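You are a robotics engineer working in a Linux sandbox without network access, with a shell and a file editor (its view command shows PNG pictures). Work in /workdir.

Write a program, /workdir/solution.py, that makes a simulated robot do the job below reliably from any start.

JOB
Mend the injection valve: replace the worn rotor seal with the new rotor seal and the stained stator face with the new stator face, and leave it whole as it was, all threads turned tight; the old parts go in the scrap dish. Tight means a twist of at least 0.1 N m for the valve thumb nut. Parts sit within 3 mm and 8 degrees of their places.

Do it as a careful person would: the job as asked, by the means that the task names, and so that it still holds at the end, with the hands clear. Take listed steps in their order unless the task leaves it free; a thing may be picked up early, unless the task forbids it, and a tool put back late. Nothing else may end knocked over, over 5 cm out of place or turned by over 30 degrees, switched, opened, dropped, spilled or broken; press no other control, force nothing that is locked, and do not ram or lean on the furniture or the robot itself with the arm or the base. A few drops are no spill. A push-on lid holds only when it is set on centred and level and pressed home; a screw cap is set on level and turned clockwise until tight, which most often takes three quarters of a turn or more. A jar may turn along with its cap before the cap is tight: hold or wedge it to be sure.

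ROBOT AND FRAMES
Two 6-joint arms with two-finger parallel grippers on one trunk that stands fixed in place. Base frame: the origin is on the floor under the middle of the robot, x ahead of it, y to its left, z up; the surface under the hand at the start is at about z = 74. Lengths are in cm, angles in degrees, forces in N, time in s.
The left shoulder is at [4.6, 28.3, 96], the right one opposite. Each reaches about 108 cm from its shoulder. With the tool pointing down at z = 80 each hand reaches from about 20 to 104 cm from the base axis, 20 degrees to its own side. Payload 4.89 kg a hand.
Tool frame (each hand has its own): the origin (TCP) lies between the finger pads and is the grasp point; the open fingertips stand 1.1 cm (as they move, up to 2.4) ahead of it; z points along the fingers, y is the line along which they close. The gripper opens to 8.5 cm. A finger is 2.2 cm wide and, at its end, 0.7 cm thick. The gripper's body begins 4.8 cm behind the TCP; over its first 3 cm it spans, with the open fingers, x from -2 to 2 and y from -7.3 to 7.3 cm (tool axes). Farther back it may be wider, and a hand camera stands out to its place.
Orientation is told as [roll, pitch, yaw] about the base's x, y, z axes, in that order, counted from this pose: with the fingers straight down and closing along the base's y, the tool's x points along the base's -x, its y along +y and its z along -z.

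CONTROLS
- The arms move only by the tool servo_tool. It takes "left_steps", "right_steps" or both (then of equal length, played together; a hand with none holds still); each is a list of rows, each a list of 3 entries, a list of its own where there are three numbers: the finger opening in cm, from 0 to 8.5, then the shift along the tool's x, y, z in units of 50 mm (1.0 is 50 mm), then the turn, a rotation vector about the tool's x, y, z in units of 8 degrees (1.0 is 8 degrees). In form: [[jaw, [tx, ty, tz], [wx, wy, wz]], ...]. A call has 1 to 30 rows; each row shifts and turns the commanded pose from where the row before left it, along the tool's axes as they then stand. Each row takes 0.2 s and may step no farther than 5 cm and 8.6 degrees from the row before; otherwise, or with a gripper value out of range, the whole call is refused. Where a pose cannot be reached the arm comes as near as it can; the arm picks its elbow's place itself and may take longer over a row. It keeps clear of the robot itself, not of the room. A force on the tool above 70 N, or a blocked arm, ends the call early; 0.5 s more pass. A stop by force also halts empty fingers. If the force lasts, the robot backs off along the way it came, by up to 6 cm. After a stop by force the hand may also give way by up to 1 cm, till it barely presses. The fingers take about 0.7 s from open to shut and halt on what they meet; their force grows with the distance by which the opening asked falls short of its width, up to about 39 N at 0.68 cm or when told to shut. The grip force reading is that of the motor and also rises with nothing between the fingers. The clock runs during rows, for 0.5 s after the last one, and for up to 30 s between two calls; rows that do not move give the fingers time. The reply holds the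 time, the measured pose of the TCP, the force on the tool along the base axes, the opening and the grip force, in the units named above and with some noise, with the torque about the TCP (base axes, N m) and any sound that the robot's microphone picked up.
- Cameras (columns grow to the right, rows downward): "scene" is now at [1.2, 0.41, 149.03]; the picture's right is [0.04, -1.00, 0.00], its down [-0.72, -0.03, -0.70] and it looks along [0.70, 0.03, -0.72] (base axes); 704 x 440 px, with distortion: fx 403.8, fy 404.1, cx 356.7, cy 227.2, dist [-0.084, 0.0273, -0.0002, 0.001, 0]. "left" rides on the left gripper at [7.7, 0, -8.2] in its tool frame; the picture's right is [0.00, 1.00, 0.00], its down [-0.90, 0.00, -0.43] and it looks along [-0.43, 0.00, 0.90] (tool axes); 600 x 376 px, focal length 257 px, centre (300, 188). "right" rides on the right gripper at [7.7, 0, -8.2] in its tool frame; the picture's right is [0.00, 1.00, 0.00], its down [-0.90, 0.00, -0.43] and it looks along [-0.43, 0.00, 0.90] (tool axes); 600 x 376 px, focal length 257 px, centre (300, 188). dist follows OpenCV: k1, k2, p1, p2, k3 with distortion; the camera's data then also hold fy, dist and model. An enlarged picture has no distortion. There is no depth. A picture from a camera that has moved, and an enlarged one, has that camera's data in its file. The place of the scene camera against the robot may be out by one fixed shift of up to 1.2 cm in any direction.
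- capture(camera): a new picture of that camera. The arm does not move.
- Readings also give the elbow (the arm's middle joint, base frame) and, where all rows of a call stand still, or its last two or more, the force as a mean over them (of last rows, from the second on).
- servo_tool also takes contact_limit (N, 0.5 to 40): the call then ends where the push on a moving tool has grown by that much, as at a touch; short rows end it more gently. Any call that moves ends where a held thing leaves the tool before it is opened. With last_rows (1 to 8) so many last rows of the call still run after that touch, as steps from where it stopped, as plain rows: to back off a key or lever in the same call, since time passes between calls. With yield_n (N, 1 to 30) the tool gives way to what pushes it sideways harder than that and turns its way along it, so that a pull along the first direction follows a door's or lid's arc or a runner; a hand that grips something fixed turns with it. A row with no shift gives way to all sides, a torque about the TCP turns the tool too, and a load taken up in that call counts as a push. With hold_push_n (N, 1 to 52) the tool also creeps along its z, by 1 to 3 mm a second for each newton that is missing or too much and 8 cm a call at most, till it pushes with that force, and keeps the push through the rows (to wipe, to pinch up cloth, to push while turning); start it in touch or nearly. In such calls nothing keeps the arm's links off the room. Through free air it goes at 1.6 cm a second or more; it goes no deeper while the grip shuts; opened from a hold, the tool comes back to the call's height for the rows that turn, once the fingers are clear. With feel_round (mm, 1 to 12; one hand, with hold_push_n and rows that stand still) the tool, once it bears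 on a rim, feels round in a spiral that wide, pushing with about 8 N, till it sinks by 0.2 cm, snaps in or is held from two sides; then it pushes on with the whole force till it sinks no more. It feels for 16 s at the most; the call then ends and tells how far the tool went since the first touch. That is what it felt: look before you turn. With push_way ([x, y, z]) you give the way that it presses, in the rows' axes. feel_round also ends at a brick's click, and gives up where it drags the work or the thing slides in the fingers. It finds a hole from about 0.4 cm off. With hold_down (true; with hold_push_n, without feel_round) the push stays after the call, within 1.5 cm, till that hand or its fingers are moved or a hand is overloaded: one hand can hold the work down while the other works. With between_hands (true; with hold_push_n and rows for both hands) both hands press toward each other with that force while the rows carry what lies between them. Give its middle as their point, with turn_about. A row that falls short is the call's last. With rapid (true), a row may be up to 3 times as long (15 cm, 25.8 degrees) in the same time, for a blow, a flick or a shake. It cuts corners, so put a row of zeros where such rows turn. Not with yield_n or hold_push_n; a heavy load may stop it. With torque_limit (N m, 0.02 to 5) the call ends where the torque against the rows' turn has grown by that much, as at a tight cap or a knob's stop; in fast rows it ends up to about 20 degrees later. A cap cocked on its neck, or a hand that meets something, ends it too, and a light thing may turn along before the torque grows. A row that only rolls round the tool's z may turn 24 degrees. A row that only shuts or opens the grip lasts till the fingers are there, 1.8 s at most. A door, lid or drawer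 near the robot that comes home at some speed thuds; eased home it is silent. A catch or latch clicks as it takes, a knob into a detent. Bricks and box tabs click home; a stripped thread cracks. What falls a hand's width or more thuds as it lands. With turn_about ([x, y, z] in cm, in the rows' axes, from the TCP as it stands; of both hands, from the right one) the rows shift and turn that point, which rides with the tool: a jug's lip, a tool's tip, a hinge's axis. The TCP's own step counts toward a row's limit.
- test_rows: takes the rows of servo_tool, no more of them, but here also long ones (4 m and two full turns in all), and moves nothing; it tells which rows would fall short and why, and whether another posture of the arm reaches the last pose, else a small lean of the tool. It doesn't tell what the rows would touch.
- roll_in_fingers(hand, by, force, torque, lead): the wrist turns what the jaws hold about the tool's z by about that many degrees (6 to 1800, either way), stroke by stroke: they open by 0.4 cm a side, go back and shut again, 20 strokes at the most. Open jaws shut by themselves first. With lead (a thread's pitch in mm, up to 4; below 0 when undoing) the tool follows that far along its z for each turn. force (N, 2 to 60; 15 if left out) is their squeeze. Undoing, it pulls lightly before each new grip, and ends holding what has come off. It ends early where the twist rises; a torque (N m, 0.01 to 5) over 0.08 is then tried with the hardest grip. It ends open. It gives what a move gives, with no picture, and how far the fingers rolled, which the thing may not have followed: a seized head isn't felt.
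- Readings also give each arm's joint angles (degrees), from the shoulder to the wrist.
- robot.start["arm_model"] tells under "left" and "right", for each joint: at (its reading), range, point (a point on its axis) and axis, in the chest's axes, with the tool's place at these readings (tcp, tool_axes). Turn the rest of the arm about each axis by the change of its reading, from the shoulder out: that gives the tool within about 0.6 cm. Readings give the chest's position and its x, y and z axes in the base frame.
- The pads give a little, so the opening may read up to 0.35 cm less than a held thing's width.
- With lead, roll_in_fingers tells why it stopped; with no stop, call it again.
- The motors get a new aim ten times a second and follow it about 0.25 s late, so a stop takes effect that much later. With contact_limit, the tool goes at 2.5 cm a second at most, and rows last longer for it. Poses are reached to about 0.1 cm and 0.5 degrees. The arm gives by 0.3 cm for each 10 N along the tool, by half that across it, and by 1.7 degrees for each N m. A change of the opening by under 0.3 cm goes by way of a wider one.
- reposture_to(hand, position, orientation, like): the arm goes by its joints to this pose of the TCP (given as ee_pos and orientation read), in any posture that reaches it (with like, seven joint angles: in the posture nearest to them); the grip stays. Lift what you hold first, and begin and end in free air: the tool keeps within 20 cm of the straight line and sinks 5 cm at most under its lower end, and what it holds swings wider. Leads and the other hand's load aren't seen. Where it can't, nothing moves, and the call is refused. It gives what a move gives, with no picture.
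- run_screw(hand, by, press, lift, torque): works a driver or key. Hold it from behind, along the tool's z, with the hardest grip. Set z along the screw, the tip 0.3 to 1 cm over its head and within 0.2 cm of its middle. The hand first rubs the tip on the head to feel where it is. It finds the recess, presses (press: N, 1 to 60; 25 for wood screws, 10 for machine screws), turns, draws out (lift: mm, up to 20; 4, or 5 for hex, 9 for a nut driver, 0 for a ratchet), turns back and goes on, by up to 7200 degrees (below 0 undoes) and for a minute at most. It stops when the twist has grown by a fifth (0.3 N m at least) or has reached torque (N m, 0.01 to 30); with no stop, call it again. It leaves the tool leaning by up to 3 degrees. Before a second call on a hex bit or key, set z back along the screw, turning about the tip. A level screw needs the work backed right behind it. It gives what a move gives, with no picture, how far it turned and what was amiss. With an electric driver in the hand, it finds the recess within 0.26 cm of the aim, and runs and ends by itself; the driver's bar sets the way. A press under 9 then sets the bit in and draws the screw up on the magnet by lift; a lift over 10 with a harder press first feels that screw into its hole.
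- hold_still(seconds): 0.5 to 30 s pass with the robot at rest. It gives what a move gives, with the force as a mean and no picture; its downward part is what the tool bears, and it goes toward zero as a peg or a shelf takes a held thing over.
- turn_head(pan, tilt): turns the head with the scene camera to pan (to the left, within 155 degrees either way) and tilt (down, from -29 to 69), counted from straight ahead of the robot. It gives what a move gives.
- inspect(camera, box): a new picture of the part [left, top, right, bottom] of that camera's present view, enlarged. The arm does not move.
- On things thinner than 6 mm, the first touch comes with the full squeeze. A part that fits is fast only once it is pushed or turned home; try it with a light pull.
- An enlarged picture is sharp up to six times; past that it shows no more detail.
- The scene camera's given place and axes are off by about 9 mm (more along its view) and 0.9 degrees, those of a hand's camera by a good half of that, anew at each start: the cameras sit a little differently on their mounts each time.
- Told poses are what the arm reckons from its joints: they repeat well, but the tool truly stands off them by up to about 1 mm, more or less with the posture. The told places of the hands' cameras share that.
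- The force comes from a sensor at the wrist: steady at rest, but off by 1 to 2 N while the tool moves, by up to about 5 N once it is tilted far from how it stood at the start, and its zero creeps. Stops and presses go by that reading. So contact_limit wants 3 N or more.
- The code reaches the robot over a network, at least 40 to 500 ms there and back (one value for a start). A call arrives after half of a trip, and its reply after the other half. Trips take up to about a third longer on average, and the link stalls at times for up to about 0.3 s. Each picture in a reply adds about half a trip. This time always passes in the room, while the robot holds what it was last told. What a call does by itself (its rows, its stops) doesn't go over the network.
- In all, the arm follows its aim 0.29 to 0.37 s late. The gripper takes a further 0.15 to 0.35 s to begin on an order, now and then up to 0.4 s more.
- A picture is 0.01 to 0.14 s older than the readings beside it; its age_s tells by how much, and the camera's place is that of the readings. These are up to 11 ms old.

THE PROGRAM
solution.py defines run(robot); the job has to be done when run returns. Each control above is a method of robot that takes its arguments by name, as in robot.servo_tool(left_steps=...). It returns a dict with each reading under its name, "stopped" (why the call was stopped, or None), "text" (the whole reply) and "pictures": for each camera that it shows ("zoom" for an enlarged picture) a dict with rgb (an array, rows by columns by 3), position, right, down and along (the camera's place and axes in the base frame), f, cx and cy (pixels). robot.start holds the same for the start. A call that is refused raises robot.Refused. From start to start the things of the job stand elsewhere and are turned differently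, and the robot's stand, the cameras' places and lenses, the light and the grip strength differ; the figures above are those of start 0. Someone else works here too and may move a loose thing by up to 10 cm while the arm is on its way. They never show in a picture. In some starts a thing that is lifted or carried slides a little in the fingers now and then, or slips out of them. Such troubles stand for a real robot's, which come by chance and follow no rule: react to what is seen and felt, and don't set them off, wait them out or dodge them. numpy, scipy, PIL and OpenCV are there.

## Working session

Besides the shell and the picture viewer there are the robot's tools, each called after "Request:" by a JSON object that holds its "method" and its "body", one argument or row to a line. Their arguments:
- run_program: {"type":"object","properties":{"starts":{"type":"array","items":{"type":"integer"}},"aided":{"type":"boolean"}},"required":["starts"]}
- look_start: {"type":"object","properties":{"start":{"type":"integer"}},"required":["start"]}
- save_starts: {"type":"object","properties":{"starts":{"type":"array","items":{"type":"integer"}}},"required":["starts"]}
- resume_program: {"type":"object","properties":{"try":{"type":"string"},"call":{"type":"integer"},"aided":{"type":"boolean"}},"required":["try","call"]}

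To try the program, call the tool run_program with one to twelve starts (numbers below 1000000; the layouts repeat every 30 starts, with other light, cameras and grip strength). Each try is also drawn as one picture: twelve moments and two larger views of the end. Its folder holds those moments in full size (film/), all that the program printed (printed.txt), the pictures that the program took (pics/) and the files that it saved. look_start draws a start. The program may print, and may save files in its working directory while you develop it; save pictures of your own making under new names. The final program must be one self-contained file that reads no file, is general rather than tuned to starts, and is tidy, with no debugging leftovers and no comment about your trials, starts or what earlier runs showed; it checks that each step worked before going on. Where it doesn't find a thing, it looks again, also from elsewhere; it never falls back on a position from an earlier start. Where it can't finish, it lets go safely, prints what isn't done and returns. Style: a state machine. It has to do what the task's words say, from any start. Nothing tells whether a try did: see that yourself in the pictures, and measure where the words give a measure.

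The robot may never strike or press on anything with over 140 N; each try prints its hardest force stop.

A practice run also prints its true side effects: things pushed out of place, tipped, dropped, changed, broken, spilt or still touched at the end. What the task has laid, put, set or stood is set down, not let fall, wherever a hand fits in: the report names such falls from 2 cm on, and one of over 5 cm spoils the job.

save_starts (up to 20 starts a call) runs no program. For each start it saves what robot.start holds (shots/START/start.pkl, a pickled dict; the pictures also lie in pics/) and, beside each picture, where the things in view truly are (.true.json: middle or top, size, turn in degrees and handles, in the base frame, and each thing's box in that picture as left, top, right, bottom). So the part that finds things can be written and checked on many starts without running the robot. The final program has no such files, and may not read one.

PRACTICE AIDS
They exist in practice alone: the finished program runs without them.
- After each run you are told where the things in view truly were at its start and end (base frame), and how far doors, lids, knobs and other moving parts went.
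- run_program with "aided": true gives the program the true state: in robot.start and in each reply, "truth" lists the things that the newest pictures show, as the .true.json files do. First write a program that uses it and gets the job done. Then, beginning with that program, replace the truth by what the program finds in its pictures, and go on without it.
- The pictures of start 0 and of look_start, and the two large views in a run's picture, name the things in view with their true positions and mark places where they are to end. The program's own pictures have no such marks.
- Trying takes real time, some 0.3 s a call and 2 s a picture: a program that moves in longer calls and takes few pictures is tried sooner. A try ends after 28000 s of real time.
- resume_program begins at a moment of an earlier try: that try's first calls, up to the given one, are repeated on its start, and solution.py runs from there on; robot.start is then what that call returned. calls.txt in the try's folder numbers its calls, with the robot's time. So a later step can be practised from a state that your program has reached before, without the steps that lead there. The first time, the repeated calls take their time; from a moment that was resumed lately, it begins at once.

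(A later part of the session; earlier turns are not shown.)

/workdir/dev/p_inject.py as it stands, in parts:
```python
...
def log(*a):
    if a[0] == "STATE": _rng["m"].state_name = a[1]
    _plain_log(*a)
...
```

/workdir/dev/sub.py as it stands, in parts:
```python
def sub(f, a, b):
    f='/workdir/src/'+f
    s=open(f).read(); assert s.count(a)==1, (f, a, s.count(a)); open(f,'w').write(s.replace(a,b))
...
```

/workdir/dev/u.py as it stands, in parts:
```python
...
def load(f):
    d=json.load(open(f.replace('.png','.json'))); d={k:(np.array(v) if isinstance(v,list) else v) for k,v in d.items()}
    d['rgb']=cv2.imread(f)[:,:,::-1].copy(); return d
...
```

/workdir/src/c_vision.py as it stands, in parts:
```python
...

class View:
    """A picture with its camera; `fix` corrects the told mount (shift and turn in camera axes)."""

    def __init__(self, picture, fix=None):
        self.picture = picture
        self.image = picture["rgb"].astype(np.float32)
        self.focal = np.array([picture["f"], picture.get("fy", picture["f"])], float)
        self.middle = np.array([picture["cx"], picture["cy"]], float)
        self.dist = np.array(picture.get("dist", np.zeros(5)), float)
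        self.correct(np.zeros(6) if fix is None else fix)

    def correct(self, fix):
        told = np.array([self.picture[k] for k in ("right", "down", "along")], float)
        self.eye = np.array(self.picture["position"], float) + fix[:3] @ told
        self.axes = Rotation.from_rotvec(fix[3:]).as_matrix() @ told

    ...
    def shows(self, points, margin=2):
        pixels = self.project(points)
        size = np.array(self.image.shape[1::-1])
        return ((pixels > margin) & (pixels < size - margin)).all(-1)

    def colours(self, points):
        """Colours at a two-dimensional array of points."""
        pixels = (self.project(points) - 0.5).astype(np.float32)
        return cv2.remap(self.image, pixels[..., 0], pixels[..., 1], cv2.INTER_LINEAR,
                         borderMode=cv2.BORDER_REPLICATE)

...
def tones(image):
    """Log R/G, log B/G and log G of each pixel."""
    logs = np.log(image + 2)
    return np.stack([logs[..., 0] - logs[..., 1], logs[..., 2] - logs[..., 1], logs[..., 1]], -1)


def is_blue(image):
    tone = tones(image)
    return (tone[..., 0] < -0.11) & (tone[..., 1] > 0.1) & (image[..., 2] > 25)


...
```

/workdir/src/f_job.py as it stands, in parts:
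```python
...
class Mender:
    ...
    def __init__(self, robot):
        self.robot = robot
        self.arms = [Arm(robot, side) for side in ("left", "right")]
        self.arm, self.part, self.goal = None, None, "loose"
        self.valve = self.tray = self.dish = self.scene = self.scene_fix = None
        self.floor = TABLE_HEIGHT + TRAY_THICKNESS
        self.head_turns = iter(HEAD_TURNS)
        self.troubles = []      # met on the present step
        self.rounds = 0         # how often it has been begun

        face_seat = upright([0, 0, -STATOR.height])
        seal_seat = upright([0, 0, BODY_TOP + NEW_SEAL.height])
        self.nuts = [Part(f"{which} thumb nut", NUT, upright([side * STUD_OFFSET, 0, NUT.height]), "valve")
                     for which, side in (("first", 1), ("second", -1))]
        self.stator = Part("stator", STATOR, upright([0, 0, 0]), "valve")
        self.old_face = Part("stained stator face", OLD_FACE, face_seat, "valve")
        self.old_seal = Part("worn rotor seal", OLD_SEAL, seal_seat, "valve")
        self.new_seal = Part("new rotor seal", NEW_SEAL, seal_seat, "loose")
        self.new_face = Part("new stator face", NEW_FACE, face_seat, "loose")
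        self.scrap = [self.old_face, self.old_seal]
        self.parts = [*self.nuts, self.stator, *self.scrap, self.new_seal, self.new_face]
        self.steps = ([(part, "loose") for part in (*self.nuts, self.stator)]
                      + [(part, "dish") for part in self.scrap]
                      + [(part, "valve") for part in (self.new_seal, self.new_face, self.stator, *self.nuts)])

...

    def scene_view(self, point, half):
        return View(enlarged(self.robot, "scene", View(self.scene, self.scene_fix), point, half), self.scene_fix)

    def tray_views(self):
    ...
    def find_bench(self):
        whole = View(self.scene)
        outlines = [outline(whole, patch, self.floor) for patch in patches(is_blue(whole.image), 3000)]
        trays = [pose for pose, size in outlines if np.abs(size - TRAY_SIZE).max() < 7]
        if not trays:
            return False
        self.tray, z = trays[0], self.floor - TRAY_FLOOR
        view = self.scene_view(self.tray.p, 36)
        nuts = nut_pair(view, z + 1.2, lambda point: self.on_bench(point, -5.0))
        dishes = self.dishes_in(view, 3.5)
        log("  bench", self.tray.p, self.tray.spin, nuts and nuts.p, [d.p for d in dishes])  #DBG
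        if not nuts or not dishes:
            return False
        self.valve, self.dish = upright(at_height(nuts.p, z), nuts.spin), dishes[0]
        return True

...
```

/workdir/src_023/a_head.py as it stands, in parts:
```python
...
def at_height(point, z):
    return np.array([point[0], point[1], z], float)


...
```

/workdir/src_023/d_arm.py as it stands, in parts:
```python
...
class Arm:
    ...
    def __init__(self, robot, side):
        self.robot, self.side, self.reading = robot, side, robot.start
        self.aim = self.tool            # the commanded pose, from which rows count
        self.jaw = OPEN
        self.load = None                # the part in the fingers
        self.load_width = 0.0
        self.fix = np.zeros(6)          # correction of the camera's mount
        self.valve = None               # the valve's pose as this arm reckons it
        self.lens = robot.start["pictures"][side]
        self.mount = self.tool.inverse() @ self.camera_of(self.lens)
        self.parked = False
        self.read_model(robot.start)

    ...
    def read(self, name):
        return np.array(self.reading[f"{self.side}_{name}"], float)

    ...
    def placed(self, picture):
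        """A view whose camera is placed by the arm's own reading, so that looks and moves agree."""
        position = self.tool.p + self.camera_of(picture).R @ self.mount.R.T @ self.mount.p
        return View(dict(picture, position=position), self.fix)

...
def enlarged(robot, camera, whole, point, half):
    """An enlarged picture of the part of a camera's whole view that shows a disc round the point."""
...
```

```bash
cd /workdir; sed -n 500,1009p src/f_job.py
```

```text
            arm.play(arm.rows_to(self.over_nut(arm, nut, STROKE / 2, rise), 0.6))
            arm.play(arm.jaw_rows(2 * NUT.radius + 0.9) + arm.roll_rows(STROKE))
        else:
            raise Hopeless(f"the {nut.name} does not come off")
        nut.where = "hand"
        arm.rise_to(self.cruise, 0.5)
        return self.lay_aside

    def lift_off(self):
        """Take the topmost part, with the fingers closing across the studs, and draw it up off them."""
        arm, part, shape = self.arm, self.part, self.part.shape

        def holding():
            point = self.seat_of(part, arm).p + grasp_height(shape) * UP
            turns = (-90,) if shape.on_studs else (0, 180)
            return min((tool_down(point, arm.valve.spin + angle) for angle in turns),
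                       key=lambda tool: abs(arm.wrist(tool)))

        for wrist in (arm.wrist(holding()), 0, -100, 100):
            self.hover(arm, self.valve.p, self.cruise, wrist)
            pose = self.seated(arm, part)
            if pose:
                break
        else:
            raise Setback(f"the {part.name} is not seen on the valve", self.find_valve)
        if part is self.old_seal:
            self.new_seal.seat = upright(part.seat.p, pose.spin - arm.valve.spin)
        tool = holding()
        arm.travel(raised(tool, shape.height + 1.5), self.cruise, 2 * shape.radius + GRASP_SLACK)
        arm.settle(raised(tool, shape.height + 0.3))
        if arm.feel(tool, 8):
            raise Setback(f"the fingers met something at the {part.name}")
        self.grasp(arm, part, upright(self.seat_of(part, arm).p, pose.spin))
        part.leave("lost", arm.tool @ part.grip)
        arm.draw_up(self.cruise, 14, 0.5)
        part.where = "hand"
        self.log_grip(arm, part)  #DBG
        return self.deliver

    # ------------------------------------------------------------ states: setting down

    def clear_spots(self, arm, part):
        """Points of the tray with room for the part, within reach of whichever arm takes it next."""
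        clear, step = False, 0.5
        for view in self.tray_views():
            image, points = view.flattened(self.tray, np.divide(TRAY_SIZE, 2), step)
            clear |= is_blue(image) & view.shows(points)
        clear = cv2.morphologyEx(clear.astype(np.uint8), cv2.MORPH_CLOSE, np.ones((2, 2), np.uint8))
        for block in self.blocks(part):
            clear[block.level_distance(points) < 0] = 0
        room = cv2.distanceTransform(np.pad(clear, 1), cv2.DIST_L2, 5)[1:-1, 1:-1] * step - part.shape.radius
        away = np.linalg.norm((points - self.valve.p)[..., :2], axis=-1)
        behind = np.maximum(0, (points - self.valve.p)[..., 0])
        wanted = 3.5 if held_plainly(part) else 7.0     # a part that lies awry may be taken from one side only
        merit = np.where(room > 1.2, 200 + 15 * np.minimum(room, wanted) - away - 2 * behind, 0)
        takers = [other for other in self.arms if self.serves(other, self.goal, part)]
        users = [arm] if arm in takers else [arm] + takers[:1]
        for pixel, score in peaks(merit, 3, 400):
            point = at_height(points[pixel], self.floor)
            if score > 0 and all(self.serves(user, point + 3 * heading(bearing(point - user.base)), part)
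                                 for user in users):
                yield point

    @staticmethod
    def lower(arm, part, tool):
        """Lower the held part until it rests, which it should at this tool pose, and let go."""
        doubt = 0.9 if held_round(part) else 2.0
        touched = arm.feel(raised(tool, 0.5), 5) or arm.feel(raised(tool, -doubt), 3, 0.12)
        if not touched or arm.tool.p[2] > tool.p[2] + 1.1:
            raise Setback(f"the {part.name} did not come to rest")
        part.leave("loose" if held_plainly(part) else "lost", tool @ part.grip)
        arm.let_go()

    def set_down(self, arm, part, tool):
        arm.travel(raised(tool, 3.0), self.cruise)
        self.log_grip(arm, part)  #DBG
        self.lower(arm, part, tool)

    def best_resting_tool(self, arm, part, foot, slack):
        return self.best_tool(arm, [resting_tool(part, foot, yaw) for yaw in ALL_YAWS],
                              2 * part.shape.radius + slack, part, arm.wrist(arm.aim))

    def lay_aside(self):
        """Set the held part down on a clear piece of the tray."""
        arm, part = self.arm, self.part
        places = (self.best_resting_tool(arm, part, foot, GRASP_SLACK) for foot in self.clear_spots(arm, part))
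        tool = next((tool for room, tool in places if room > 0.8), None)
        if tool is None:        # the arm may be hiding the tray from the scene camera
            self.hover(arm, self.tray.place([np.copysign(30, arm.base[1]), 25, 0]), self.cruise)
            raise Setback(f"no room is seen for the {part.name}")
        self.set_down(arm, part, tool)
        arm.rise_to(self.cruise)
        if part.where == self.goal and not (self.examine(part, part.pose.p) and part.pose.tilt < 1):
            part.where = "lost"
            raise Setback(f"the {part.name} does not stand where it was set down")
        return self.next_step

    def turning_place(self, arm, part, quarters):
        """A clear spot and a yaw at which the hand can lean both ways."""
        blocks, hand = self.blocks(part), hand_points(2 * part.shape.radius + 1.0)
        for foot in self.clear_spots(arm, part):
            for wrist in (90, -90, 0, 45, -45, 135, -135):
                yaw = arm.plane(foot) + wrist
                tools = [resting_tool(part, foot, yaw)] + quarter_turn(part.shape, foot, yaw, quarters)
                if (all(arm.reaches(raised(tool, 6)) and clearance(tool, hand, blocks) > 1.0 for tool in tools)
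                        and arm.can_pass([raised(straightened(tools[0]), 6)] + tools)):
                    return foot, yaw
        raise Setback(f"no room is seen to turn the {part.name} over", self.lay_aside)

    def stand_up(self):
        """Set a part that is held awry on the tray and turn it upright, a quarter turn at a time."""
        arm, part, shape = self.arm, self.part, self.part.shape
        _, quarters = resting_lean(part)
        if quarters == 0 or not held_round(part):
            return self.lay_aside
        foot, yaw = self.turning_place(arm, part, quarters)
        self.set_down(arm, part, resting_tool(part, foot, yaw))
        for left in range(quarters, 0, -np.sign(quarters)):
            before, after = quarter_turn(shape, foot, yaw, left)
            arm.move(raised(arm.aim, 1.6))
            arm.settle(raised(before, 1.6), 0.08)
            arm.feel(before, 4, 0.15)
            self.grasp(arm, part, part.pose)
            part.where = "hand"
            arm.move(raised(arm.aim, 2.5), 1.0)
            arm.settle(raised(after, 2.5), 0.08)
            self.lower(arm, part, after)
        part.where = "lost"
        arm.rise_to(self.cruise)
        return self.next_step

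    def dish_spot(self, part):
        """Where the part is to stand in the dish: the face off the middle, the seal on the other side."""
        along = -1.4
        if part is self.old_seal:
            along = -np.copysign(4.0, self.dish.inverse().place(self.old_face.pose.p)[0])
        return at_height(self.dish.place([along, 0, 0]), self.floor + DISH_FLOOR)

    def find_dish(self, arm):
        """Look at the dish from over it, following it if it has been moved."""
        for wrist in (0, 0, -60, 60, 0):
            self.hover(arm, self.dish.p, self.cruise + 2, wrist)
            found = self.dishes_in(arm.capture(), 1.8)
            log("  dish", [(np.round(d.p, 1), round(d.spin, 1)) for d in found], "was", np.round(self.dish.p, 1))  #DBG
            if found:
                self.dish = found[0]
                return
            self.dish = (self.dishes_in(self.scene_view(self.tray.p, 40), 3.5) or [self.dish])[0]
        raise Setback("the scrap dish is not seen")

    def discard(self):
        """Set the old part down in the scrap dish."""
        arm, part = self.arm, self.part
        self.find_dish(arm)
        room, tool = self.best_resting_tool(arm, part, self.dish_spot(part), 1.0)
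        log("  space", room)  #DBG
        if room < 0:
            raise Setback(f"the fingers have no room in the dish for the {part.name}", self.lay_aside)
        self.set_down(arm, part, tool)
        self.find_dish(arm)
        if self.in_dish(part.pose.p) and self.look_for(arm, part.shape, part.pose, 1.0):
            part.where = "dish"
        return self.next_step

    # ------------------------------------------------------------ states: fetching

    def leads_in(self, views, part):
        """Places in these views where the part might be, as (score, point), best first."""
        area = upright(at_height(self.tray.p, self.floor + part.shape.height), self.tray.spin)
        others = [other for other in self.lying_about(part) if other.rounding < 2 * part.shape.radius]
        leads = []
        for view in views:
            def possible(points, eye=view.eye):
                free = self.on_bench(points) & ~self.behind_valve(eye, points)
                return np.all([free] + [other.level_distance(points) > 0.5 for other in others], 0)

            leads += sightings(view, part.shape, area, np.divide(TRAY_SIZE, 2) + 12, possible)
        log("  leads", part.name, [(round(s, 2), np.round(p[:2], 1)) for s, p in leads])  #DBG
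        return sorted(leads, key=lambda lead: -lead[0])

    def pose_near(self, arm, part, point):
        """Look at a place from above and, if the part is not plainly upright there, from further sides."""
        shape, level = part.shape, self.ground(part, point)
        guess = upright(at_height(point, level + shape.height))
        height = self.cruise if apart(point, self.valve.p) < 17 else self.floor + 9
        on_valve = apart(point, self.valve.p) < STATOR.radius
        studded = on_valve and shape.on_studs       # it may hang at any height on the studs
        doubted = part.where == "lost" or (shape is NUT and self.troubles)      # to be standing upright
        views, pose = [], None
        for wrist in (0, -120, 120):
            eye = (tool_down(at_height(point, height), arm.plane(point) + wrist) @ arm.mount).p
            if on_valve or not self.behind_valve(eye, guess.p):
                self.hover(arm, point, height + 3 * studded, wrist)
                views.append(arm.zoom(guess.p, shape.radius + 4.5))
                if studded:
                    pose = upright_part(views[-1], shape, guess, 4.0, LOOSE, np.arange(0, 5.5, 0.6))
                elif not doubted:
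                    pose = upright_part(views[-1], shape, guess, 4.0)
                if pose and self.on_bench(pose.p):
                    return pose
        levels = {self.ground(part, point + away * heading(angle)) for away in (0, 3) for angle in range(0, 360, 45)}
        levels |= {level + NUT_THREAD} if on_valve and shape is NUT else set()
        pose = views and lie_in(views, shape, guess.p, sorted(levels), lambda waists: self.vacant(part, waists))
        return pose if pose and not self.twin_at(part, pose, views) else None

    def twin_at(self, part, pose, views):
        """Whether what has the part's outline is another part of its size, whose place is then noted."""
        waist = part.shape.waist_of(pose)
        for other, view in product(self.parts, views):
            if other.where == "loose" and other.shape is not part.shape and other.shape.radius == part.shape.radius:
                seen = upright_part(view, other.shape, upright(waist + other.shape.waist * UP), 0.5)
                if seen:
                    other.pose = seen
                    return True
        return False

    def examine(self, part, point):
        """Look at a place; True if the part is there. Its pose is then known, however it lies."""
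        arm = self.choose_arm(part, point)
        pose = arm and self.pose_near(self.use(arm), part, point)
        if not pose or any(other.level_distance(pose.p) < -0.5 and other.top > pose.p[2] - 0.5
                           for other in self.lying_about(part)):
            return False
        if not part.pose or apart(pose.p, part.pose.p) > 0.35:
            part.bad_yaws.clear()
        if pose.tilt < 1:       # of its like turns, take the one nearest to how it was let go
            part.pose = upright(pose.p, part.spin + wrap(pose.spin - part.spin, part.shape.period))
        else:
            part.pose = pose @ upright(STILL, part.spin - pose.spin)
        return True

    def approach(self):
        """Look where the part was last."""
        if self.part.pose and self.examine(self.part, self.part.pose.p):
            return self.found
        self.part.pose = None
        return self.search

    def search(self):
        """Look over the bench for the part, from the head and then from the hands."""
        part, tried = self.part, []
        leads = [(1.1, part.pose.p)] if part.pose else []       # where it left the fingers
        for arm in self.arms:
            self.park(arm)
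        for place in (None, *LOOKOUTS):
            if place is None:
                views = self.tray_views()
            else:
                point = self.tray.place([*place, 0])
                self.hover(self.use(max(self.arms, key=lambda arm: arm.ceiling(point))), point, self.cruise + 8)
                views = [self.arm.capture()]
            leads = sorted(leads + self.leads_in(views, part), key=lambda lead: -lead[0])
            least, most = (0.3, 6) if place == LOOKOUTS[-1] else (0.7, 2)
            fresh = (point for score, point in leads if score > least and all(apart(point, p) > 2 for p in tried))
            for point in islice(fresh, most):
                tried.append(point)
                if self.examine(part, point):
                    return self.found
        if self.examine(part, self.valve.p):
            return self.found
        raise Setback(f"the {part.name} is not seen anywhere")

    def found(self):
        """The part may already lie where it is to go; if not, it has to be picked up."""
        arm, part = self.arm, self.part
        if self.goal == "dish" and part.pose.p[2] < self.floor + DISH_RIM + 0.6:
            if apart(part.pose.p, self.dish.p) < 8:
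                self.find_dish(arm)
            if self.in_dish(part.pose.p):
                part.where = "dish"
                return self.next_step
        if apart(part.pose.p, self.seat_of(part, arm).p) < 0.5:
            if part.shape is NUT and part.pose.tilt < 1 and self.serves(arm, "valve", part):
                return self.unscrew
            if part.shape is not NUT and self.seated(arm, part):
                part.where = "valve"
                return self.next_step
        return self.pick_up

    def fitting_seats(self, arm, part, grip):
        """The turns of the part's seat that the arm can bring it to with this grip."""
        seat = self.seat_of(part, arm)
        turns = [0.0] if part is self.stator else np.arange(0, 360, part.shape.period)
        seats = [seat @ upright(STILL, spin) for spin in turns]
        seats = [seat for seat in seats if abs(arm.wrist(seat @ grip.inverse())) <= WRIST_RANGE]
        if not part.shape.on_studs:     # the fingers have to pass between the studs
            return [seat for seat in seats if abs(wrap(yaw_of(seat @ grip.inverse()) - arm.valve.spin, 180)) < 22]
        return seats

    def plain_grasp(self, arm, part):
        """Tool pose and opening with which the fingers come straight down round an upright part, or None."""
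        point, width = part.pose.p + grasp_height(part.shape) * UP, 2 * part.shape.radius
        fitting = fresh = [tool_down(point, yaw) for yaw in ALL_YAWS if part.untried(yaw)]
        liked = arm.wrist(arm.aim)
        if self.goal == "valve" and part.shape is NUT:
            liked = STROKE / 2
        elif self.goal == "valve":
            fitting = [tool for tool in fresh if all(
                self.fitting_seats(arm, part, (tool @ upright(STILL, slack)).inverse() @ part.pose)
                for slack in (-6, 6))]
        for tools, slack, needed in ((fitting, GRASP_SLACK, 0.6), (fitting, 0.9, 0.3), (fresh, 0.9, 0.3)):
            room, tool = self.best_tool(arm, tools, width + slack, part, liked)
            log("  room", slack, round(room, 2), tool and round(yaw_of(tool)))  #DBG
            if room >= needed:
                return tool, width + slack
        return None

    def awkward_grasp(self, arm, part):
        """Tool pose, opening and the part's width for the best grasp of a part that lies anyhow."""
        blocks, best, choice = self.blocks(part), -9.0, None
        foot = part.shape.waist_of(part.pose)[2] - part.shape.waist_height(part.pose.R[2, 2])
        for (cost, tool, width), slack in product(sorted(awkward_grasps(part), key=lambda way: way[0]), (1.4, 0.7)):
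            cost += 0.4 * (1.4 - slack) + 0.6 * (not part.untried(yaw_of(tool)))
            if (ROOMY - cost > best and arm.reaches(raised(tool, 7))
                    and tool.place(hand_points(width))[:, 2].min() > foot + 0.1):
                room = clearance(tool, hand_points(width + slack), blocks)
                merit = room - cost - 4 * max(0.15 - room, 0)
                if room > -0.4 and merit > best:
                    best, choice = merit, (tool, width + slack, width)
        if choice is None:
            raise Setback(f"the fingers have no room round the {part.name}")
        log("  awkward", round(best, 2), round(yaw_of(choice[0])), round(180 - choice[0].tilt), np.round(choice[1:], 2))  #DBG
        return choice

    def pick_up(self):
        """Come down over a loose part, look once more and take it."""
        arm, part, shape = self.arm, self.part, self.part.shape
        plan = self.plain_grasp(arm, part) if part.pose.tilt < 1 else None
        tool, opening, width = (*plan, 2 * shape.radius) if plan else self.awkward_grasp(arm, part)
        height = self.cruise if apart(part.pose.p, self.valve.p) < 17 or not plan else self.floor + 9
        arm.travel(raised(tool, shape.height + 1.5), height, opening)
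        arm.settle(raised(tool, shape.height + 0.3), 0.08)
        part.bad_yaws.append(yaw_of(tool))      # until it has come up
        if plan and len(part.bad_yaws) == 1:
            pose = self.look_for(arm, shape, part.pose, 2.0)
            if not pose or apart(pose.p, part.pose.p) > 0.35:
                raise Setback(f"the {part.name} is not where it was")
            part.pose, tool = pose, Pose(at_height(pose.p, tool.p[2]), tool.R)
        if arm.feel(tool, 5, 0.3) and arm.tool.p[2] > tool.p[2] + 0.25:
            raise Setback(f"the fingers met something at the {part.name}")
        self.grasp(arm, part, part.pose, width)
        on_valve = apart(part.pose.p, self.valve.p) < 4
        arm.draw_up(min(self.cruise, arm.headroom(arm.aim)) if on_valve else arm.aim.p[2] + 1.2, 8, 0.25)
        part.where = "hand"
        part.bad_yaws.clear()
        self.log_grip(arm, part)  #DBG
        arm.rise_to(self.cruise, 1.5)
        return self.deliver

    # ------------------------------------------------------------ states: building up

    def log_grip(self, arm, part):  #DBG
        if not held_plainly(part): return  #DBG
        view = arm.zoom((arm.tool @ part.grip).p, part.shape.radius + 1.0)  #DBG
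        tool = arm.tool; guess = tool @ part.grip  #DBG
        pose, share, marks = spot(view, part.shape, guess, 0.8, (0.0, -0.4, -0.8), LOOSE if part.shape.radius > 2 else LEVEL)[0]  #DBG
        log("  ingrip", part.name, np.round((tool.inverse() @ pose).p - part.grip.p, 2), "spin %.1f tilt %.1f share %.2f marks %.2f" % (wrap(pose.spin - guess.spin, part.shape.period), pose.tilt, share, marks))  #DBG

    def measure_grip(self, arm, part):
        """See how the part sits in the fingers now, for it may have slid."""
        shape = part.shape
        view = arm.zoom((arm.tool @ part.grip).p, shape.radius + 1.0)
        tool = arm.tool
        guess = tool @ part.grip
        pose, share, _ = spot(view, shape, guess, 0.8, (0.0, -0.4, -0.8),
                              LOOSE if shape.on_studs else LEVEL)[0]
        log("  grip", np.round((tool.inverse() @ pose).p - part.grip.p, 2), "spin %.1f tilt %.1f share %.2f" % (wrap(pose.spin - guess.spin, shape.period), pose.tilt, share))  #DBG
        if not shape.on_studs:      # the depth of a small part is known better from the grasp
            unslid, unslid_share, _ = spot(view, shape, guess, 0.8)[0]
            log("  grip unslid", np.round((tool.inverse() @ unslid).p - part.grip.p, 2), "spin %.1f share %.2f" % (wrap(unslid.spin - guess.spin, shape.period), unslid_share))  #DBG
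            if abs(pose.p[2] - guess.p[2]) < 0.15 or unslid_share > share:
                pose, share = unslid, unslid_share
        if share < 0.42:
            raise Setback(f"the {part.name} is not seen well in the fingers", self.lay_aside)
        spin = guess.spin + wrap(pose.spin - guess.spin, shape.period) if shape.marks else guess.spin
        part.grip = tool.inverse() @ Pose(pose.p, pose.R @ turn(UP, spin - pose.spin))
        if not held_plainly(part):
            raise Setback(f"the {part.name} has slid in the fingers", self.lay_aside)

    @staticmethod
    def ease_down(arm, part, seat, mouth, lowest):
        """Lower the held part into a fit that begins `mouth` over its seat, giving way at each touch.

        Returns how far over its seat it has come to rest.
        """
        def rise():
            return (arm.tool @ part.grip).p[2] - seat.p[2]

        stalls = 0
        while stalls < 3:
            before = rise()
            entered = lowest + 0.8 < before < mouth - 0.5
            target = lowest + 0.6 if entered else mouth - 0.7 if before > lowest + 0.8 else lowest - 0.5
            touched = arm.feel(raised(arm.aim, target - before), 5, 0.35 if entered else 0.12)
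            if rise() < lowest + 0.12 and (touched or rise() < lowest - 0.3):
                break
            stalls = stalls + 1 if before - rise() < 0.04 else 0
        log("  eased to", round(rise(), 2))  #DBG
        return rise()

    def fit(self):
        """Bring the held part over its studs or peg and lower it into its place."""
        arm, part, shape = self.arm, self.part, self.part.shape
        if shape is NUT:
            seats = [upright(self.seat_of(part, arm).p, (self.over_nut(arm, part, STROKE / 2, 0) @ part.grip).spin)]
        else:
            seats = self.fitting_seats(arm, part, part.grip)
        if not seats:
            return self.lay_aside
        seat = min(seats, key=lambda seat: abs(arm.wrist(seat @ part.grip.inverse())))
        mouth = (PEG_TIP if shape is NEW_SEAL else STUD_TIP) + shape.height - part.seat.p[2]
        above = STUD_TIP + shape.height - part.seat.p[2] + 1.0
        arm.travel(raised(seat @ part.grip.inverse(), above), self.cruise)
        self.measure_grip(arm, part)
        tool = seat @ part.grip.inverse()
        if shape is NEW_SEAL:
            arm.settle(raised(tool, above), 0.1)
            if arm.feel(raised(tool, mouth + 0.6), 5):
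                raise Setback(f"the {part.name} met a stud", self.lay_aside)
        lowest = NUT_THREAD if shape is NUT else 0.0
        for shift in SPIRAL:
            arm.settle(raised(Pose(tool.p + shift, tool.R), mouth + 0.3))
            rise = self.ease_down(arm, part, seat, mouth, lowest)
            if rise < lowest + 0.25:
                break
            arm.move(raised(arm.aim, mouth + 0.3 - rise))
        else:
            raise Setback(f"the {part.name} does not go into its place", self.lay_aside)
        if shape is NUT:
            return self.screw_on
        arm.let_go()
        part.leave("lost", seat)
        arm.rise_to(self.cruise, 2.0)
        if not self.seated(arm, part):
            raise Setback(f"the {part.name} is not seen in its place")
        part.where = "valve"
        return self.next_step

    def reset_wrist(self, arm, nut, wrist, rise):
        """Let go of the nut and turn the open fingers round it."""
        arm.load = None
        arm.play(arm.jaw_rows(2 * NUT.radius + 0.9) + arm.roll_rows(arm.wrist(arm.aim) - wrist))
        arm.settle(self.over_nut(arm, nut, wrist, rise), 0.08)

    def screw_on(self):
        """Turn the nut clockwise, stroke by stroke, until it is tight, and feel that it is down."""
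        arm, nut = self.arm, self.part
        rise, tight = NUT_THREAD, False
        nut.leave("lost", raised(self.seat_of(nut, arm), rise))
        for stroke in range(12):
            if stroke or abs(nut.grip.p[0]) > 0.12:     # held off its axis, it would drag the valve along
                self.reset_wrist(arm, nut, STROKE / 2, rise)
                self.grasp(arm, nut, raised(self.seat_of(nut, arm), rise))
            arm.play(arm.rows_to(raised(arm.aim, -0.12), 0.3))
            snug = arm.play(arm.roll_rows(STROKE), torque_limit=0.12)
            rise = max(rise - NUT_PITCH * (STROKE / 2 - arm.wrist(arm.aim)) / 360, 0.0)
            log("  screw", round(rise, 2), snug, arm.read("moment"))  #DBG
            if snug or stroke > 8:
                self.reset_wrist(arm, nut, 0, rise)
                tight = any(arm.twist(torque, NUT_PITCH) for torque in TORQUES)
            if tight:
                break
        arm.let_go(0.3)
        seat = self.seat_of(nut, arm)
        arm.move(raised(arm.aim, 2.3), 2.0)
        rise = self.feel_top(arm, seat.p) - seat.p[2]
        log("  nut stands at", round(rise, 2))  #DBG
        if rise > 0.2 or not tight:
            raise Setback(f"the {nut.name} has not come tight on its seat", self.unscrew)
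        nut.where = "valve"
        self.hover(arm, self.valve.p, self.cruise, 0)
        self.seated(arm, self.stator)
        return self.next_step

    # ------------------------------------------------------------ states: ending

    def check_dish(self):
        """See that both old parts are still in the dish."""
        self.goal = "dish"
        self.find_dish(self.use(max(self.arms, key=lambda arm: arm.ceiling(self.dish.p))))
        for part in self.scrap:
            there = self.in_dish(part.pose.p) and self.look_for(self.arm, part.shape, part.pose, 1.0)
            if not there and not part.rechecked:
                part.where, part.rechecked = "lost", True
                self.steps.append((part, "dish"))
        return self.next_step if self.steps else self.finish

    def finish(self):
        for arm in self.arms:
            self.park(arm)
        print("The valve is mended.")

    def give_up(self, trouble):
        """Set down what is held, take the hands away and tell what is left to do."""
        log("GIVE UP", trouble)  #DBG
        print("Stopping:", trouble)
        for arm in self.arms:
            for ending in (self.lay_aside, lambda: arm.feel(raised(arm.aim, -20), 5), arm.let_go):
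                if arm.load:
                    with suppress(Exception):
                        ending()
            with suppress(Exception):
                self.park(arm)
        places = {"loose": "taken off", "dish": "put in the scrap dish", "valve": "fitted"}
        for part, goal in self.steps:
            print(f"Not done: the {part.name} is not {places[goal]}.")


def run(robot):
    Mender(robot).run()
```

```bash
cd /workdir; cat dev/cast.py; cat dev/u.py; cat dev/sub.py; cat dev/p_inject.py; cat dev/sum.sh; ls runs | tail -15
```

```text
exec(open('/workdir/dev/u.py').read())
np.set_printoptions(precision=2,suppress=True,linewidth=200)
rows={c:[] for c in ('scene','left','right')}
for d in sorted(glob.glob('/workdir/shots/*')):
    things={}
    for cam in rows:
        for t in json.load(open(d+'/pics/000_%s.true.json'%cam))['things']: things.setdefault(t['name'],t)
    V=np.array(things['valve stator']['centre']); T=at_height(V+[-3,0,0],74.6)
    for cam in rows:
        v=View(load(d+'/pics/000_%s.png'%cam))
        def med(points):
            ok=v.shows(points)
            if ok.sum()<60: return np.full(3,np.nan)
            return np.median(tones(v.colours(points))[ok],0)
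        x,y=np.meshgrid(np.arange(-14,14.),np.arange(-33,33.)); tray=med(T+np.dstack([x,y,0*x]))
        x,y=np.meshgrid(np.arange(-28,-19.),np.arange(-30,30.)); table=med(T+np.dstack([x,y,0*x-0.6]))
        x,y=np.meshgrid(np.arange(-1,1,.1),np.arange(-1,1,.1)); 
        face=med(np.array(things['new stator face']['centre'])+np.dstack([x,y,0*x+1.0])) if 'new stator face' in things else np.full(3,np.nan)
        rows[cam].append([int(d.split('/')[-1]),*tray,*table,*face])
for cam,r in rows.items():
    r=np.array(r); print(cam,len(r))
    print(np.nanpercentile(r[:,1:],[0,2,10,50,90,98,100],axis=0))
    ok=~np.isnan(r[:,4]+r[:,1]); 
    if ok.sum()>5: print(' tray-table',np.nanpercentile(r[ok,1:4]-r[ok,4:7],[0,10,50,90,100],axis=0).T)
    print(r[np.argsort(-np.nan_to_num(r[:,1],nan=-9))[:4]])
import json, glob, pickle, time
exec(''.join(open(f).read() for f in sorted(glob.glob('/workdir/src/[a-c]_*.py'))))
def load(f):
    d=json.load(open(f.replace('.png','.json'))); d={k:(np.array(v) if isinstance(v,list) else v) for k,v in d.items()}
    d['rgb']=cv2.imread(f)[:,:,::-1].copy(); return d
def tile(ims,cols,out='/tmp/m.png'):
    h=max(i.shape[0] for i in ims); w=max(i.shape[1] for i in ims); M=np.zeros((h*((len(ims)+cols-1)//cols),w*cols,3),np.uint8)
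    for k,i in enumerate(ims): M[k//cols*h:k//cols*h+i.shape[0],k%cols*w:k%cols*w+i.shape[1]]=np.clip(i,0,255)
    cv2.imwrite(out,M[:,:,::-1])
def draw(v,shape,pose,im=None,col=(255,0,255)):
    im=np.ascontiguousarray(v.image.astype(np.uint8)) if im is None else im
    for x,y,z,r,_,_ in shape.circles:
        for u in v.project(pose.place([x,y,z]+r*heading(np.arange(0,360,10.)))): cv2.circle(im,(int(u[0]),int(u[1])),1,col,-1)
    return im
def sub(f, a, b):
    f='/workdir/src/'+f
    s=open(f).read(); assert s.count(a)==1, (f, a, s.count(a)); open(f,'w').write(s.replace(a,b))
def between(f, a, b, new):
    f='/workdir/src/'+f
    s=open(f).read(); assert s.count(a)==1, (f,a,s.count(a)); i=s.index(a); j=s.index(b,i+len(a)); open(f,'w').write(s[:i]+new+s[j:])

_rng = {}
_plain_play = Arm.play
def _play(self, rows, **limits):
    part = self.load
    if "rng" not in _rng:
        _rng["rng"] = np.random.default_rng(int(abs(self.robot.start["left_ee_pos"][0]) * 1000) + SEED)
    rng = _rng["rng"]
    if self.reading["time"] > CAP and "capped" not in _rng:
        _rng["capped"] = True
        raise Hopeless("practice time cap")
    key = (part and part.name, _rng["m"].goal)
    moving = [k for k, r in enumerate(rows) if np.linalg.norm(r[1]) > 0.05]
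    if part and _rng.get("carry") and key not in _rng and moving and not _rng["m"].state_name in ("screw_on", "stand_up"):
        hits = [k for k in moving if rng.random() < HAZARD * (5 * np.linalg.norm(rows[k][1]) + 0.3)]
        if hits:
            _rng[key] = True
            k = hits[0]
            opened = [[self.load_width + 1.5, r[1], r[2]] for r in rows[k:k + 3]] + [[self.load_width + 1.5, STILL, STILL]] * 2
            self.load = None
            at = self.tool
            for r in rows[:k]: at = at @ Pose(5 * np.array(r[1]), Rotation.from_rotvec(8 * np.array(r[2]), degrees=True).as_matrix())
            if at.p[2] > 84 and apart(at.p, _rng["m"].valve.p) > 9 + 5 * (at.p[2] < 90) and rng.random() < 0.6:
                tip = [[self.jaw, STILL, [0.0, float(rng.choice([-1, 1])), 0.0]]] * int(rng.integers(1, 5))
                opened = tip + [[r[0], STILL, STILL] for r in opened]
            _plain_play(self, rows[:k] + opened, **limits)
            self.rest(); self.load = part
            self.aim = self.tool
            log("INJECT", part.name, _rng["m"].state_name, np.round(self.tool.p - at_height(_rng["m"].valve.p, 0), 1))
            raise Dropped(f"the {part.name} was dropped on purpose")
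    return _plain_play(self, rows, **limits)
Arm.play = _play
_plain_draw = Arm.draw_up
def _draw(self, height, limit, step):
    _rng["carry"] = step > 0.3
    _plain_draw(self, height, limit, step)
    _rng["carry"] = True
Arm.draw_up = _draw
_plain_rise = Arm.rise_to
def _rise(self, *a):
    if self.load: _rng["carry"] = True
    _plain_rise(self, *a)
Arm.rise_to = _rise
_plain_grasp = Mender.grasp
def _grasp(*a):
    _rng["carry"] = False
    _plain_grasp(*a)
Mender.grasp = staticmethod(_grasp)
_plain_log = log
def log(*a):
    if a[0] == "STATE": _rng["m"].state_name = a[1]
    _plain_log(*a)
def run(robot):
    m = _rng["m"] = Mender(robot)
    m.run()
SEED, HAZARD, CAP = 3, 1 / 70, 2600
#!/bin/bash
for f in runs/$1_*/log.txt; do echo "== $f"; awk '/^STATE/{st=$2} /  twist/{s=$0; sub(/.*rolled: /,"",s); printf "T%s:%d%s ", $2, s, (/rose to/?"":"!")} st=="fit" && /eased/{printf "%s ", $3} /^SETBACK/{printf "<%s> ", substr($0,9)} /nut stands/{printf "@%s ", $4}' $f; echo; done
025_start96
025_start97
025_start98
025_start99
026_start120
026_start121
026_start122
026_start123
026_start124
026_start127
026_start128
026_start129
026_start132
026_start134
026_start98
```

```bash
cd /workdir; ls runs/026_start123 runs/026_start123/pics | head -40; ls runs | wc -l; du -sh runs; df -h . | tail -1; cat dev/neg_test.py | head -60
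```

```text
runs/026_start123:
calls.txt
film
film.png
log.txt
pics
printed.txt
solution.py

runs/026_start123/pics:
000_left.json
000_left.png
000_right.json
000_right.png
000_scene.json
000_scene.png
004_scene.json
004_scene.png
005_zoom.json
005_zoom.png
009_zoom.json
009_zoom.png
012_zoom.json
012_zoom.png
016_zoom.json
016_zoom.png
021_zoom.json
021_zoom.png
025_zoom.json
025_zoom.png
030_zoom.json
030_zoom.png
041_zoom.json
041_zoom.png
048_zoom.json
048_zoom.png
055_zoom.json
055_zoom.png
059_zoom.json
059_zoom.png
129
5.3G	runs
/dev/vda        252G  7.0G   75G   9% /
exec(open('/workdir/dev/u.py').read())
exec(open('/workdir/src/e_room.py').read().split('def hand_points')[0])
import sys, re, os, multiprocessing as mp
def log(*a): pass
SH={'new rotor seal':NEW_SEAL,'new stator face':NEW_FACE,'stator':STATOR,'stained stator face':OLD_FACE,'worn rotor seal':OLD_SEAL,'nut':NUT}
def valve_of(f):
    l=[l for l in open(os.path.dirname(f)+'/log.txt') if l.startswith('  fix')][-1]
    m=re.findall(r'\[([^\]]*)\]',l); return upright([float(x) for x in m[2].split()], float(l.split(']')[-1].split()[0]))
def known(f):
    out={}; n=int(f[-6:-4])
    for l in open(os.path.dirname(f)+'/log.txt'):
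        if l.startswith('PHOTO') and int(l.split()[1])<=n and '{' in l:
            t=eval(l[l.index('{'):]); out[l.split(' drop')[0].split(' ',2)[2] if ' drop' in l else t['name']]=t
    return out
def one(a):
    f,name,mode=a
    cv2.setNumThreads(1)
    d=pickle.load(open(f,'rb')); t=d['truth']; shape=SH[name]; true=SH.get(d['name'],NUT)
    if not t: return None
    V=valve_of(f); top=V.p[2]+{'stator':-1.9,'stained stator face':BODY_TOP,'worn rotor seal':BODY_TOP}.get(d['name'],0)
    blocks=[Block(V,top,rounding=3.0),Block(V,V.p[2]+COLLAR_TOP,rounding=4.0),Block(V,V.p[2]+PLATE_TOP,np.divide(PLATE_SIZE,2))]
    if mode=='known':
        blocks+=[Block(upright(k['centre']),k['centre'][2]+1,rounding=SH.get(n,NUT).radius) for n,k in known(f).items()]
        blocks+=[Block(V@upright([x,0,0]),V.p[2]+1.9,rounding=1.0) for x in (2.1,-2.1)] if d['name'][:3]=='new' or 'nut' in d['name'] else []
        if d['name'] in ('stained stator face',): blocks.append(Block(V,top+1.3,rounding=1.4))
    ok=lambda w: np.all([(b.level_distance(w)>shape.waist-0.25)|(w[:,2]>b.top+shape.waist+(1.4 if abs(b.rounding-shape.radius)<0.2 else -0.25)) for b in blocks],0)
    views=[View(p,d['fix']) for p in d['pics']]
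    pose,r=find_lie(views,shape,d['guess'],d['levels'],ok)
    like=COLOUR(views,shape,pose)
    ims=[]
    for v in views[:2]:
        im=np.ascontiguousarray(v.image.astype(np.uint8))
        for rad,z in ((shape.radius,0),(shape.radius,-2*shape.waist),(shape.collar_radius,-shape.height)):
            if rad: cv2.polylines(im,[v.project(pose.place(rad*heading(np.arange(0,360,10.))+z*UP)).astype(np.int32)],True,(255,0,255) if z==0 else (0,255,0),1)
        cc=v.project(shape.waist_of(pose)); rr=int((shape.radius*1.3+1.2)/v.pixel_size(d['guess']))
        ims.append(cv2.resize(cv2.getRectSubPix(im,(2*rr,2*rr),tuple(np.clip(cc,0,[599,375]))),(150,150),interpolation=cv2.INTER_AREA))
    im=np.vstack((ims*2)[:2]); cv2.putText(im,'%s %.2f %.2f'%(name[:9],r,like),(2,12),0,0.45,(255,255,0),1)
    return r,like,f,name,d['name'],len(views),im
def COLOUR(views,shape,pose):
    pts=shape.waist_of(pose)+np.random.default_rng(0).uniform(-1,1,(20,20,3))*[shape.radius*0.55,shape.radius*0.55,shape.waist*0.8]@pose.R.T
    return float(np.mean([likeness(v,v.colours(pts),shape).mean() for v in views]))
if __name__=='__main__':
    fs=sorted(glob.glob('runs/016_*/s*.pkl'))
    res=[r for r in mp.Pool().map(one,[(f,n,sys.argv[1]) for f in fs for n in SH]) if r]
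    res.sort(key=lambda r:-r[0]); print(len(res))
    for n in SH: print(n,[(round(r[0],2),round(r[1],2),r[5]) for r in res if r[3]==n][:8])
    tile([r[-1] for r in res[:24]],12)
```

```bash
cd /workdir; cp -r src src_026; cat > /tmp/e1.py <<'EOF'
exec(open('/workdir/dev/sub.py').read())
sub('c_vision.py','''class View:
    """A picture with its camera; `fix` corrects the told mount (shift and turn in camera axes)."""

    def __init__(self, picture, fix=None):
        self.picture = picture
        self.image = picture["rgb"].astype(np.float32)
''','''class View:
    """A picture with its camera. `gains` correct its colours, `fix` its mount (shift and turn in camera axes)."""

    def __init__(self, picture, gains, fix):
        self.picture = picture
        self.image = np.minimum(picture["rgb"] * gains, 255).astype(np.float32)
''')
sub('c_vision.py','''        self.correct(np.zeros(6) if fix is None else fix)
''','''        self.correct(fix)
''')
sub('c_vision.py','''def is_blue(image):
    tone = tones(image)
    return (tone[..., 0] < -0.11) & (tone[..., 1] > 0.1) & (image[..., 2] > 25)
''','''def white_balance(picture):
    """Gains for red, green and blue that take away a camera's colour cast, for most of the room is grey."""
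    image = picture["rgb"].astype(np.float32)
    tints = tones(image)[(image.min(2) > 90) & (image.max(2) < 245)][:, :2]
    cast = np.zeros(2)
    for width in (0.2, 0.12, 0.07, 0.04):
        greys = tints[np.linalg.norm(tints - cast, axis=1) < width]
        cast = np.median(greys, 0) if len(greys) > 1000 else cast
    gains = np.exp([-cast[0], 0.0, -cast[1]])
    return gains / gains.min()


def is_blue(image):
    tone = tones(image)
    return (tone[..., 0] < -0.09) & (tone[..., 1] > 0.1) & (image[..., 2] > 25)
''')
sub('d_arm.py','''        self.lens = robot.start["pictures"][side]
''','''        self.lens = robot.start["pictures"][side]
        self.gains = white_balance(self.lens)
''')
sub('d_arm.py','View(dict(picture, position=position), self.fix)','View(dict(picture, position=position), self.gains, self.fix)')
sub('f_job.py','''        self.valve = self.tray = self.dish = self.scene = self.scene_fix = None
''','''        self.valve = self.tray = self.dish = self.scene = self.scene_fix = None
        self.scene_gains = white_balance(robot.start["pictures"]["scene"])
''')
sub('f_job.py','''    def scene_view(self, point, half):
        return View(enlarged(self.robot, "scene", View(self.scene, self.scene_fix), point, half), self.scene_fix)
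''','''    def from_head(self, picture):
        return View(picture, self.scene_gains, self.scene_fix)

    def scene_view(self, point, half):
        return self.from_head(enlarged(self.robot, "scene", self.from_head(self.scene), point, half))
''')
sub('f_job.py','whole = View(self.scene)','whole = self.from_head(self.scene)')
EOF
python3 /tmp/e1.py; ./build.sh
cat > dev/cast2.py <<'EOF'
exec(open('/workdir/dev/u.py').read())
np.set_printoptions(precision=3,suppress=True,linewidth=200)
rows={c:[] for c in ('scene','left','right')}
for d in sorted(glob.glob('/workdir/shots/*')):
    things={}
    for cam in rows:
        for t in json.load(open(d+'/pics/000_%s.true.json'%cam))['things']: things.setdefault(t['name'],t)
    V=np.array(things['valve stator']['centre']); T=at_height(V+[-3,0,0],74.6)
    for cam in rows:
        p=load(d+'/pics/000_%s.png'%cam); g=white_balance(p)
        v=View(p,g,np.zeros(6))
        def med(points):
            ok=v.shows(points)
            if ok.sum()<60: return np.full(3,np.nan)
            return np.median(tones(v.colours(points))[ok],0)
        x,y=np.meshgrid(np.arange(-14,14.),np.arange(-33,33.)); tray=med(T+np.dstack([x,y,0*x]))
        x,y=np.meshgrid(np.arange(-28,-19.),np.arange(-30,30.)); table=med(T+np.dstack([x,y,0*x-0.6]))
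        x,y=np.meshgrid(np.arange(-1,1,.1),np.arange(-1,1,.1)); 
        face=med(np.array(things['new stator face']['centre'])+np.dstack([x,y,0*x+1.0])) if 'new stator face' in things else np.full(3,np.nan)
        rows[cam].append([int(d.split('/')[-1]),*tray,*table,*face,*np.log(g)])
for cam,r in rows.items():
    r=np.array(r); print(cam,len(r))
    print(np.nanpercentile(r[:,1:],[0,2,10,50,90,98,100],axis=0))
    print(r[np.argsort(-r[:,-3:].max(1))[:6]][:,[0,-3,-2,-1]])
EOF
python3 dev/cast2.py
```

```text
2036 solution.py
scene 95
[[-0.207  0.183  4.04  -0.021 -0.023  4.791 -0.178 -0.047  4.182  0.     0.     0.   ]
 [-0.203  0.183  4.164 -0.018 -0.021  4.917 -0.158 -0.039  4.318  0.     0.     0.   ]
 [-0.196  0.192  4.224 -0.013 -0.015  4.969 -0.008 -0.034  4.798  0.     0.     0.   ]
 [-0.188  0.201  4.356  0.    -0.006  5.09   0.009 -0.021  5.273  0.027  0.008  0.005]
 [-0.179  0.213  4.526  0.006  0.008  5.248  0.018  0.003  5.433  0.081  0.036  0.065]
 [-0.173  0.22   4.602  0.01   0.014  5.319  0.023  0.17   5.512  0.106  0.055  0.106]
 [-0.17   0.226  4.631  0.013  0.018  5.349  0.027  0.208  5.545  0.132  0.09   0.156]]
[[122.      0.      0.09    0.156]
 [120.      0.132   0.035   0.   ]
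 [247.      0.109   0.044   0.   ]
 [275.      0.      0.065   0.108]
 [279.      0.106   0.045   0.   ]
 [193.      0.      0.031   0.105]]
left 95
[[-0.221  0.195  4.084  0.    -0.012  4.856  0.    -0.038  5.061  0.     0.     0.   ]
 [-0.21   0.197  4.201  0.001 -0.012  4.956  0.    -0.037  5.102  0.     0.     0.   ]
 [-0.203  0.2    4.316  0.004 -0.011  5.064  0.012 -0.028  5.23   0.     0.     0.   ]
 [-0.191  0.208  4.458  0.007 -0.008  5.184  0.018 -0.019  5.367  0.035  0.008  0.002]
 [-0.183  0.215  4.576  0.009 -0.005  5.306  0.023 -0.008  5.515  0.085  0.036  0.044]
 [-0.18   0.219  4.674  0.01  -0.002  5.42   0.026  0.     5.549  0.126  0.052  0.076]
 [-0.18   0.222  4.723  0.01  -0.002  5.446  0.028  0.     5.549  0.202  0.059  0.15 ]]
[[281.      0.202   0.055   0.   ]
 [245.      0.151   0.05    0.   ]
 [218.      0.      0.059   0.15 ]
 [161.      0.122   0.04    0.   ]
 [283.      0.11    0.005   0.   ]
 [279.      0.109   0.052   0.   ]]
right 95
[[-0.215  0.174  4.188 -0.03   0.007  4.955 -0.028 -0.001  5.262  0.     0.     0.   ]
 [-0.209  0.187  4.302 -0.028  0.008  5.007 -0.028 -0.     5.289  0.     0.     0.   ]
 [-0.202  0.195  4.369 -0.025  0.01   5.058 -0.022  0.     5.333  0.     0.     0.002]
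 [-0.185  0.212  4.528 -0.016  0.015  5.198 -0.012  0.017  5.482  0.     0.007  0.044]
 [-0.166  0.228  4.679 -0.011  0.025  5.332 -0.     0.03   5.549  0.033  0.039  0.102]
 [-0.161  0.237  4.773 -0.009  0.027  5.439  0.002  0.039  5.549  0.051  0.077  0.146]
 [-0.149  0.239  4.816 -0.009  0.028  5.451  0.004  0.051  5.549  0.058  0.094  0.186]]
[[150.      0.      0.091   0.186]
 [224.      0.      0.094   0.181]
 [  9.      0.      0.043   0.142]
 [272.      0.      0.053   0.135]
 [218.      0.      0.049   0.132]
 [ 64.      0.      0.038   0.13 ]]
```

```bash
cd /workdir; grep -n "STATE\|SETBACK\|INJECT\|lie " runs/026_start121/log.txt | sed -n 1,200p | cut -c1-150 | awk 'NR>25' | head -60
```

```text
286:STATE discard stained stator face left
306:STATE next_step stained stator face left
307:STATE lift_off worn rotor seal left
319:STATE deliver worn rotor seal left
320:STATE discard worn rotor seal left
339:STATE next_step worn rotor seal left
340:STATE approach new rotor seal left
344:STATE found new rotor seal left
345:STATE pick_up new rotor seal left
359:INJECT new rotor seal pick_up [ 1.4 14.1 86.7]
360:SETBACK the new rotor seal was dropped on purpose
362:STATE search new rotor seal left
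373:  lie [71.53 19.66 75.25] [0.03 0.02 1.  ] rating 1.60
376:STATE found new rotor seal left
377:STATE pick_up new rotor seal left
390:STATE deliver new rotor seal left
391:STATE fit new rotor seal left
413:STATE next_step new rotor seal left
414:STATE approach new stator face left
419:STATE found new stator face left
420:STATE pick_up new stator face left
435:INJECT new stator face pick_up [-7.5 23.5 85.1]
436:SETBACK the new stator face was dropped on purpose
438:STATE search new stator face left
453:  lie [64.16 28.52 75.76] [ 0.01 -0.03  1.  ] rating 1.52
465:STATE found new stator face left
466:STATE pick_up new stator face left
479:STATE deliver new stator face left
480:STATE fit new stator face left
501:STATE next_step new stator face left
502:STATE approach stator left
507:STATE found stator left
508:STATE pick_up stator left
517:SETBACK the stator is not where it was
518:STATE next_step stator left
519:STATE approach stator left
535:  lie [61.56 -8.61 76.15] [ 0.04  0.08 -1.  ] rating 1.10
538:STATE found stator left
539:STATE pick_up stator left
552:STATE deliver stator left
553:STATE fit stator left
555:INJECT stator fit [-6.7 -9.2 90.9]
556:SETBACK the stator was dropped on purpose
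558:STATE search stator left
568:  lie [58.39  4.28 76.5 ] [ 0.32  0.05 -0.95] rating 1.49
569:STATE found stator left
570:STATE pick_up stator left
580:STATE deliver stator left
581:STATE stand_up stator left
582:STATE lay_aside stator left
593:STATE next_step stator left
594:STATE approach stator left
607:  lie [71.24 22.9  75.74] [-0.  0. -1.] rating 1.41
617:STATE found stator left
618:STATE pick_up stator left
629:STATE deliver stator left
630:STATE stand_up stator left
658:SETBACK the fingers shut to 5.3 cm on the stator
659:STATE next_step stator left
660:STATE approach stator left
```

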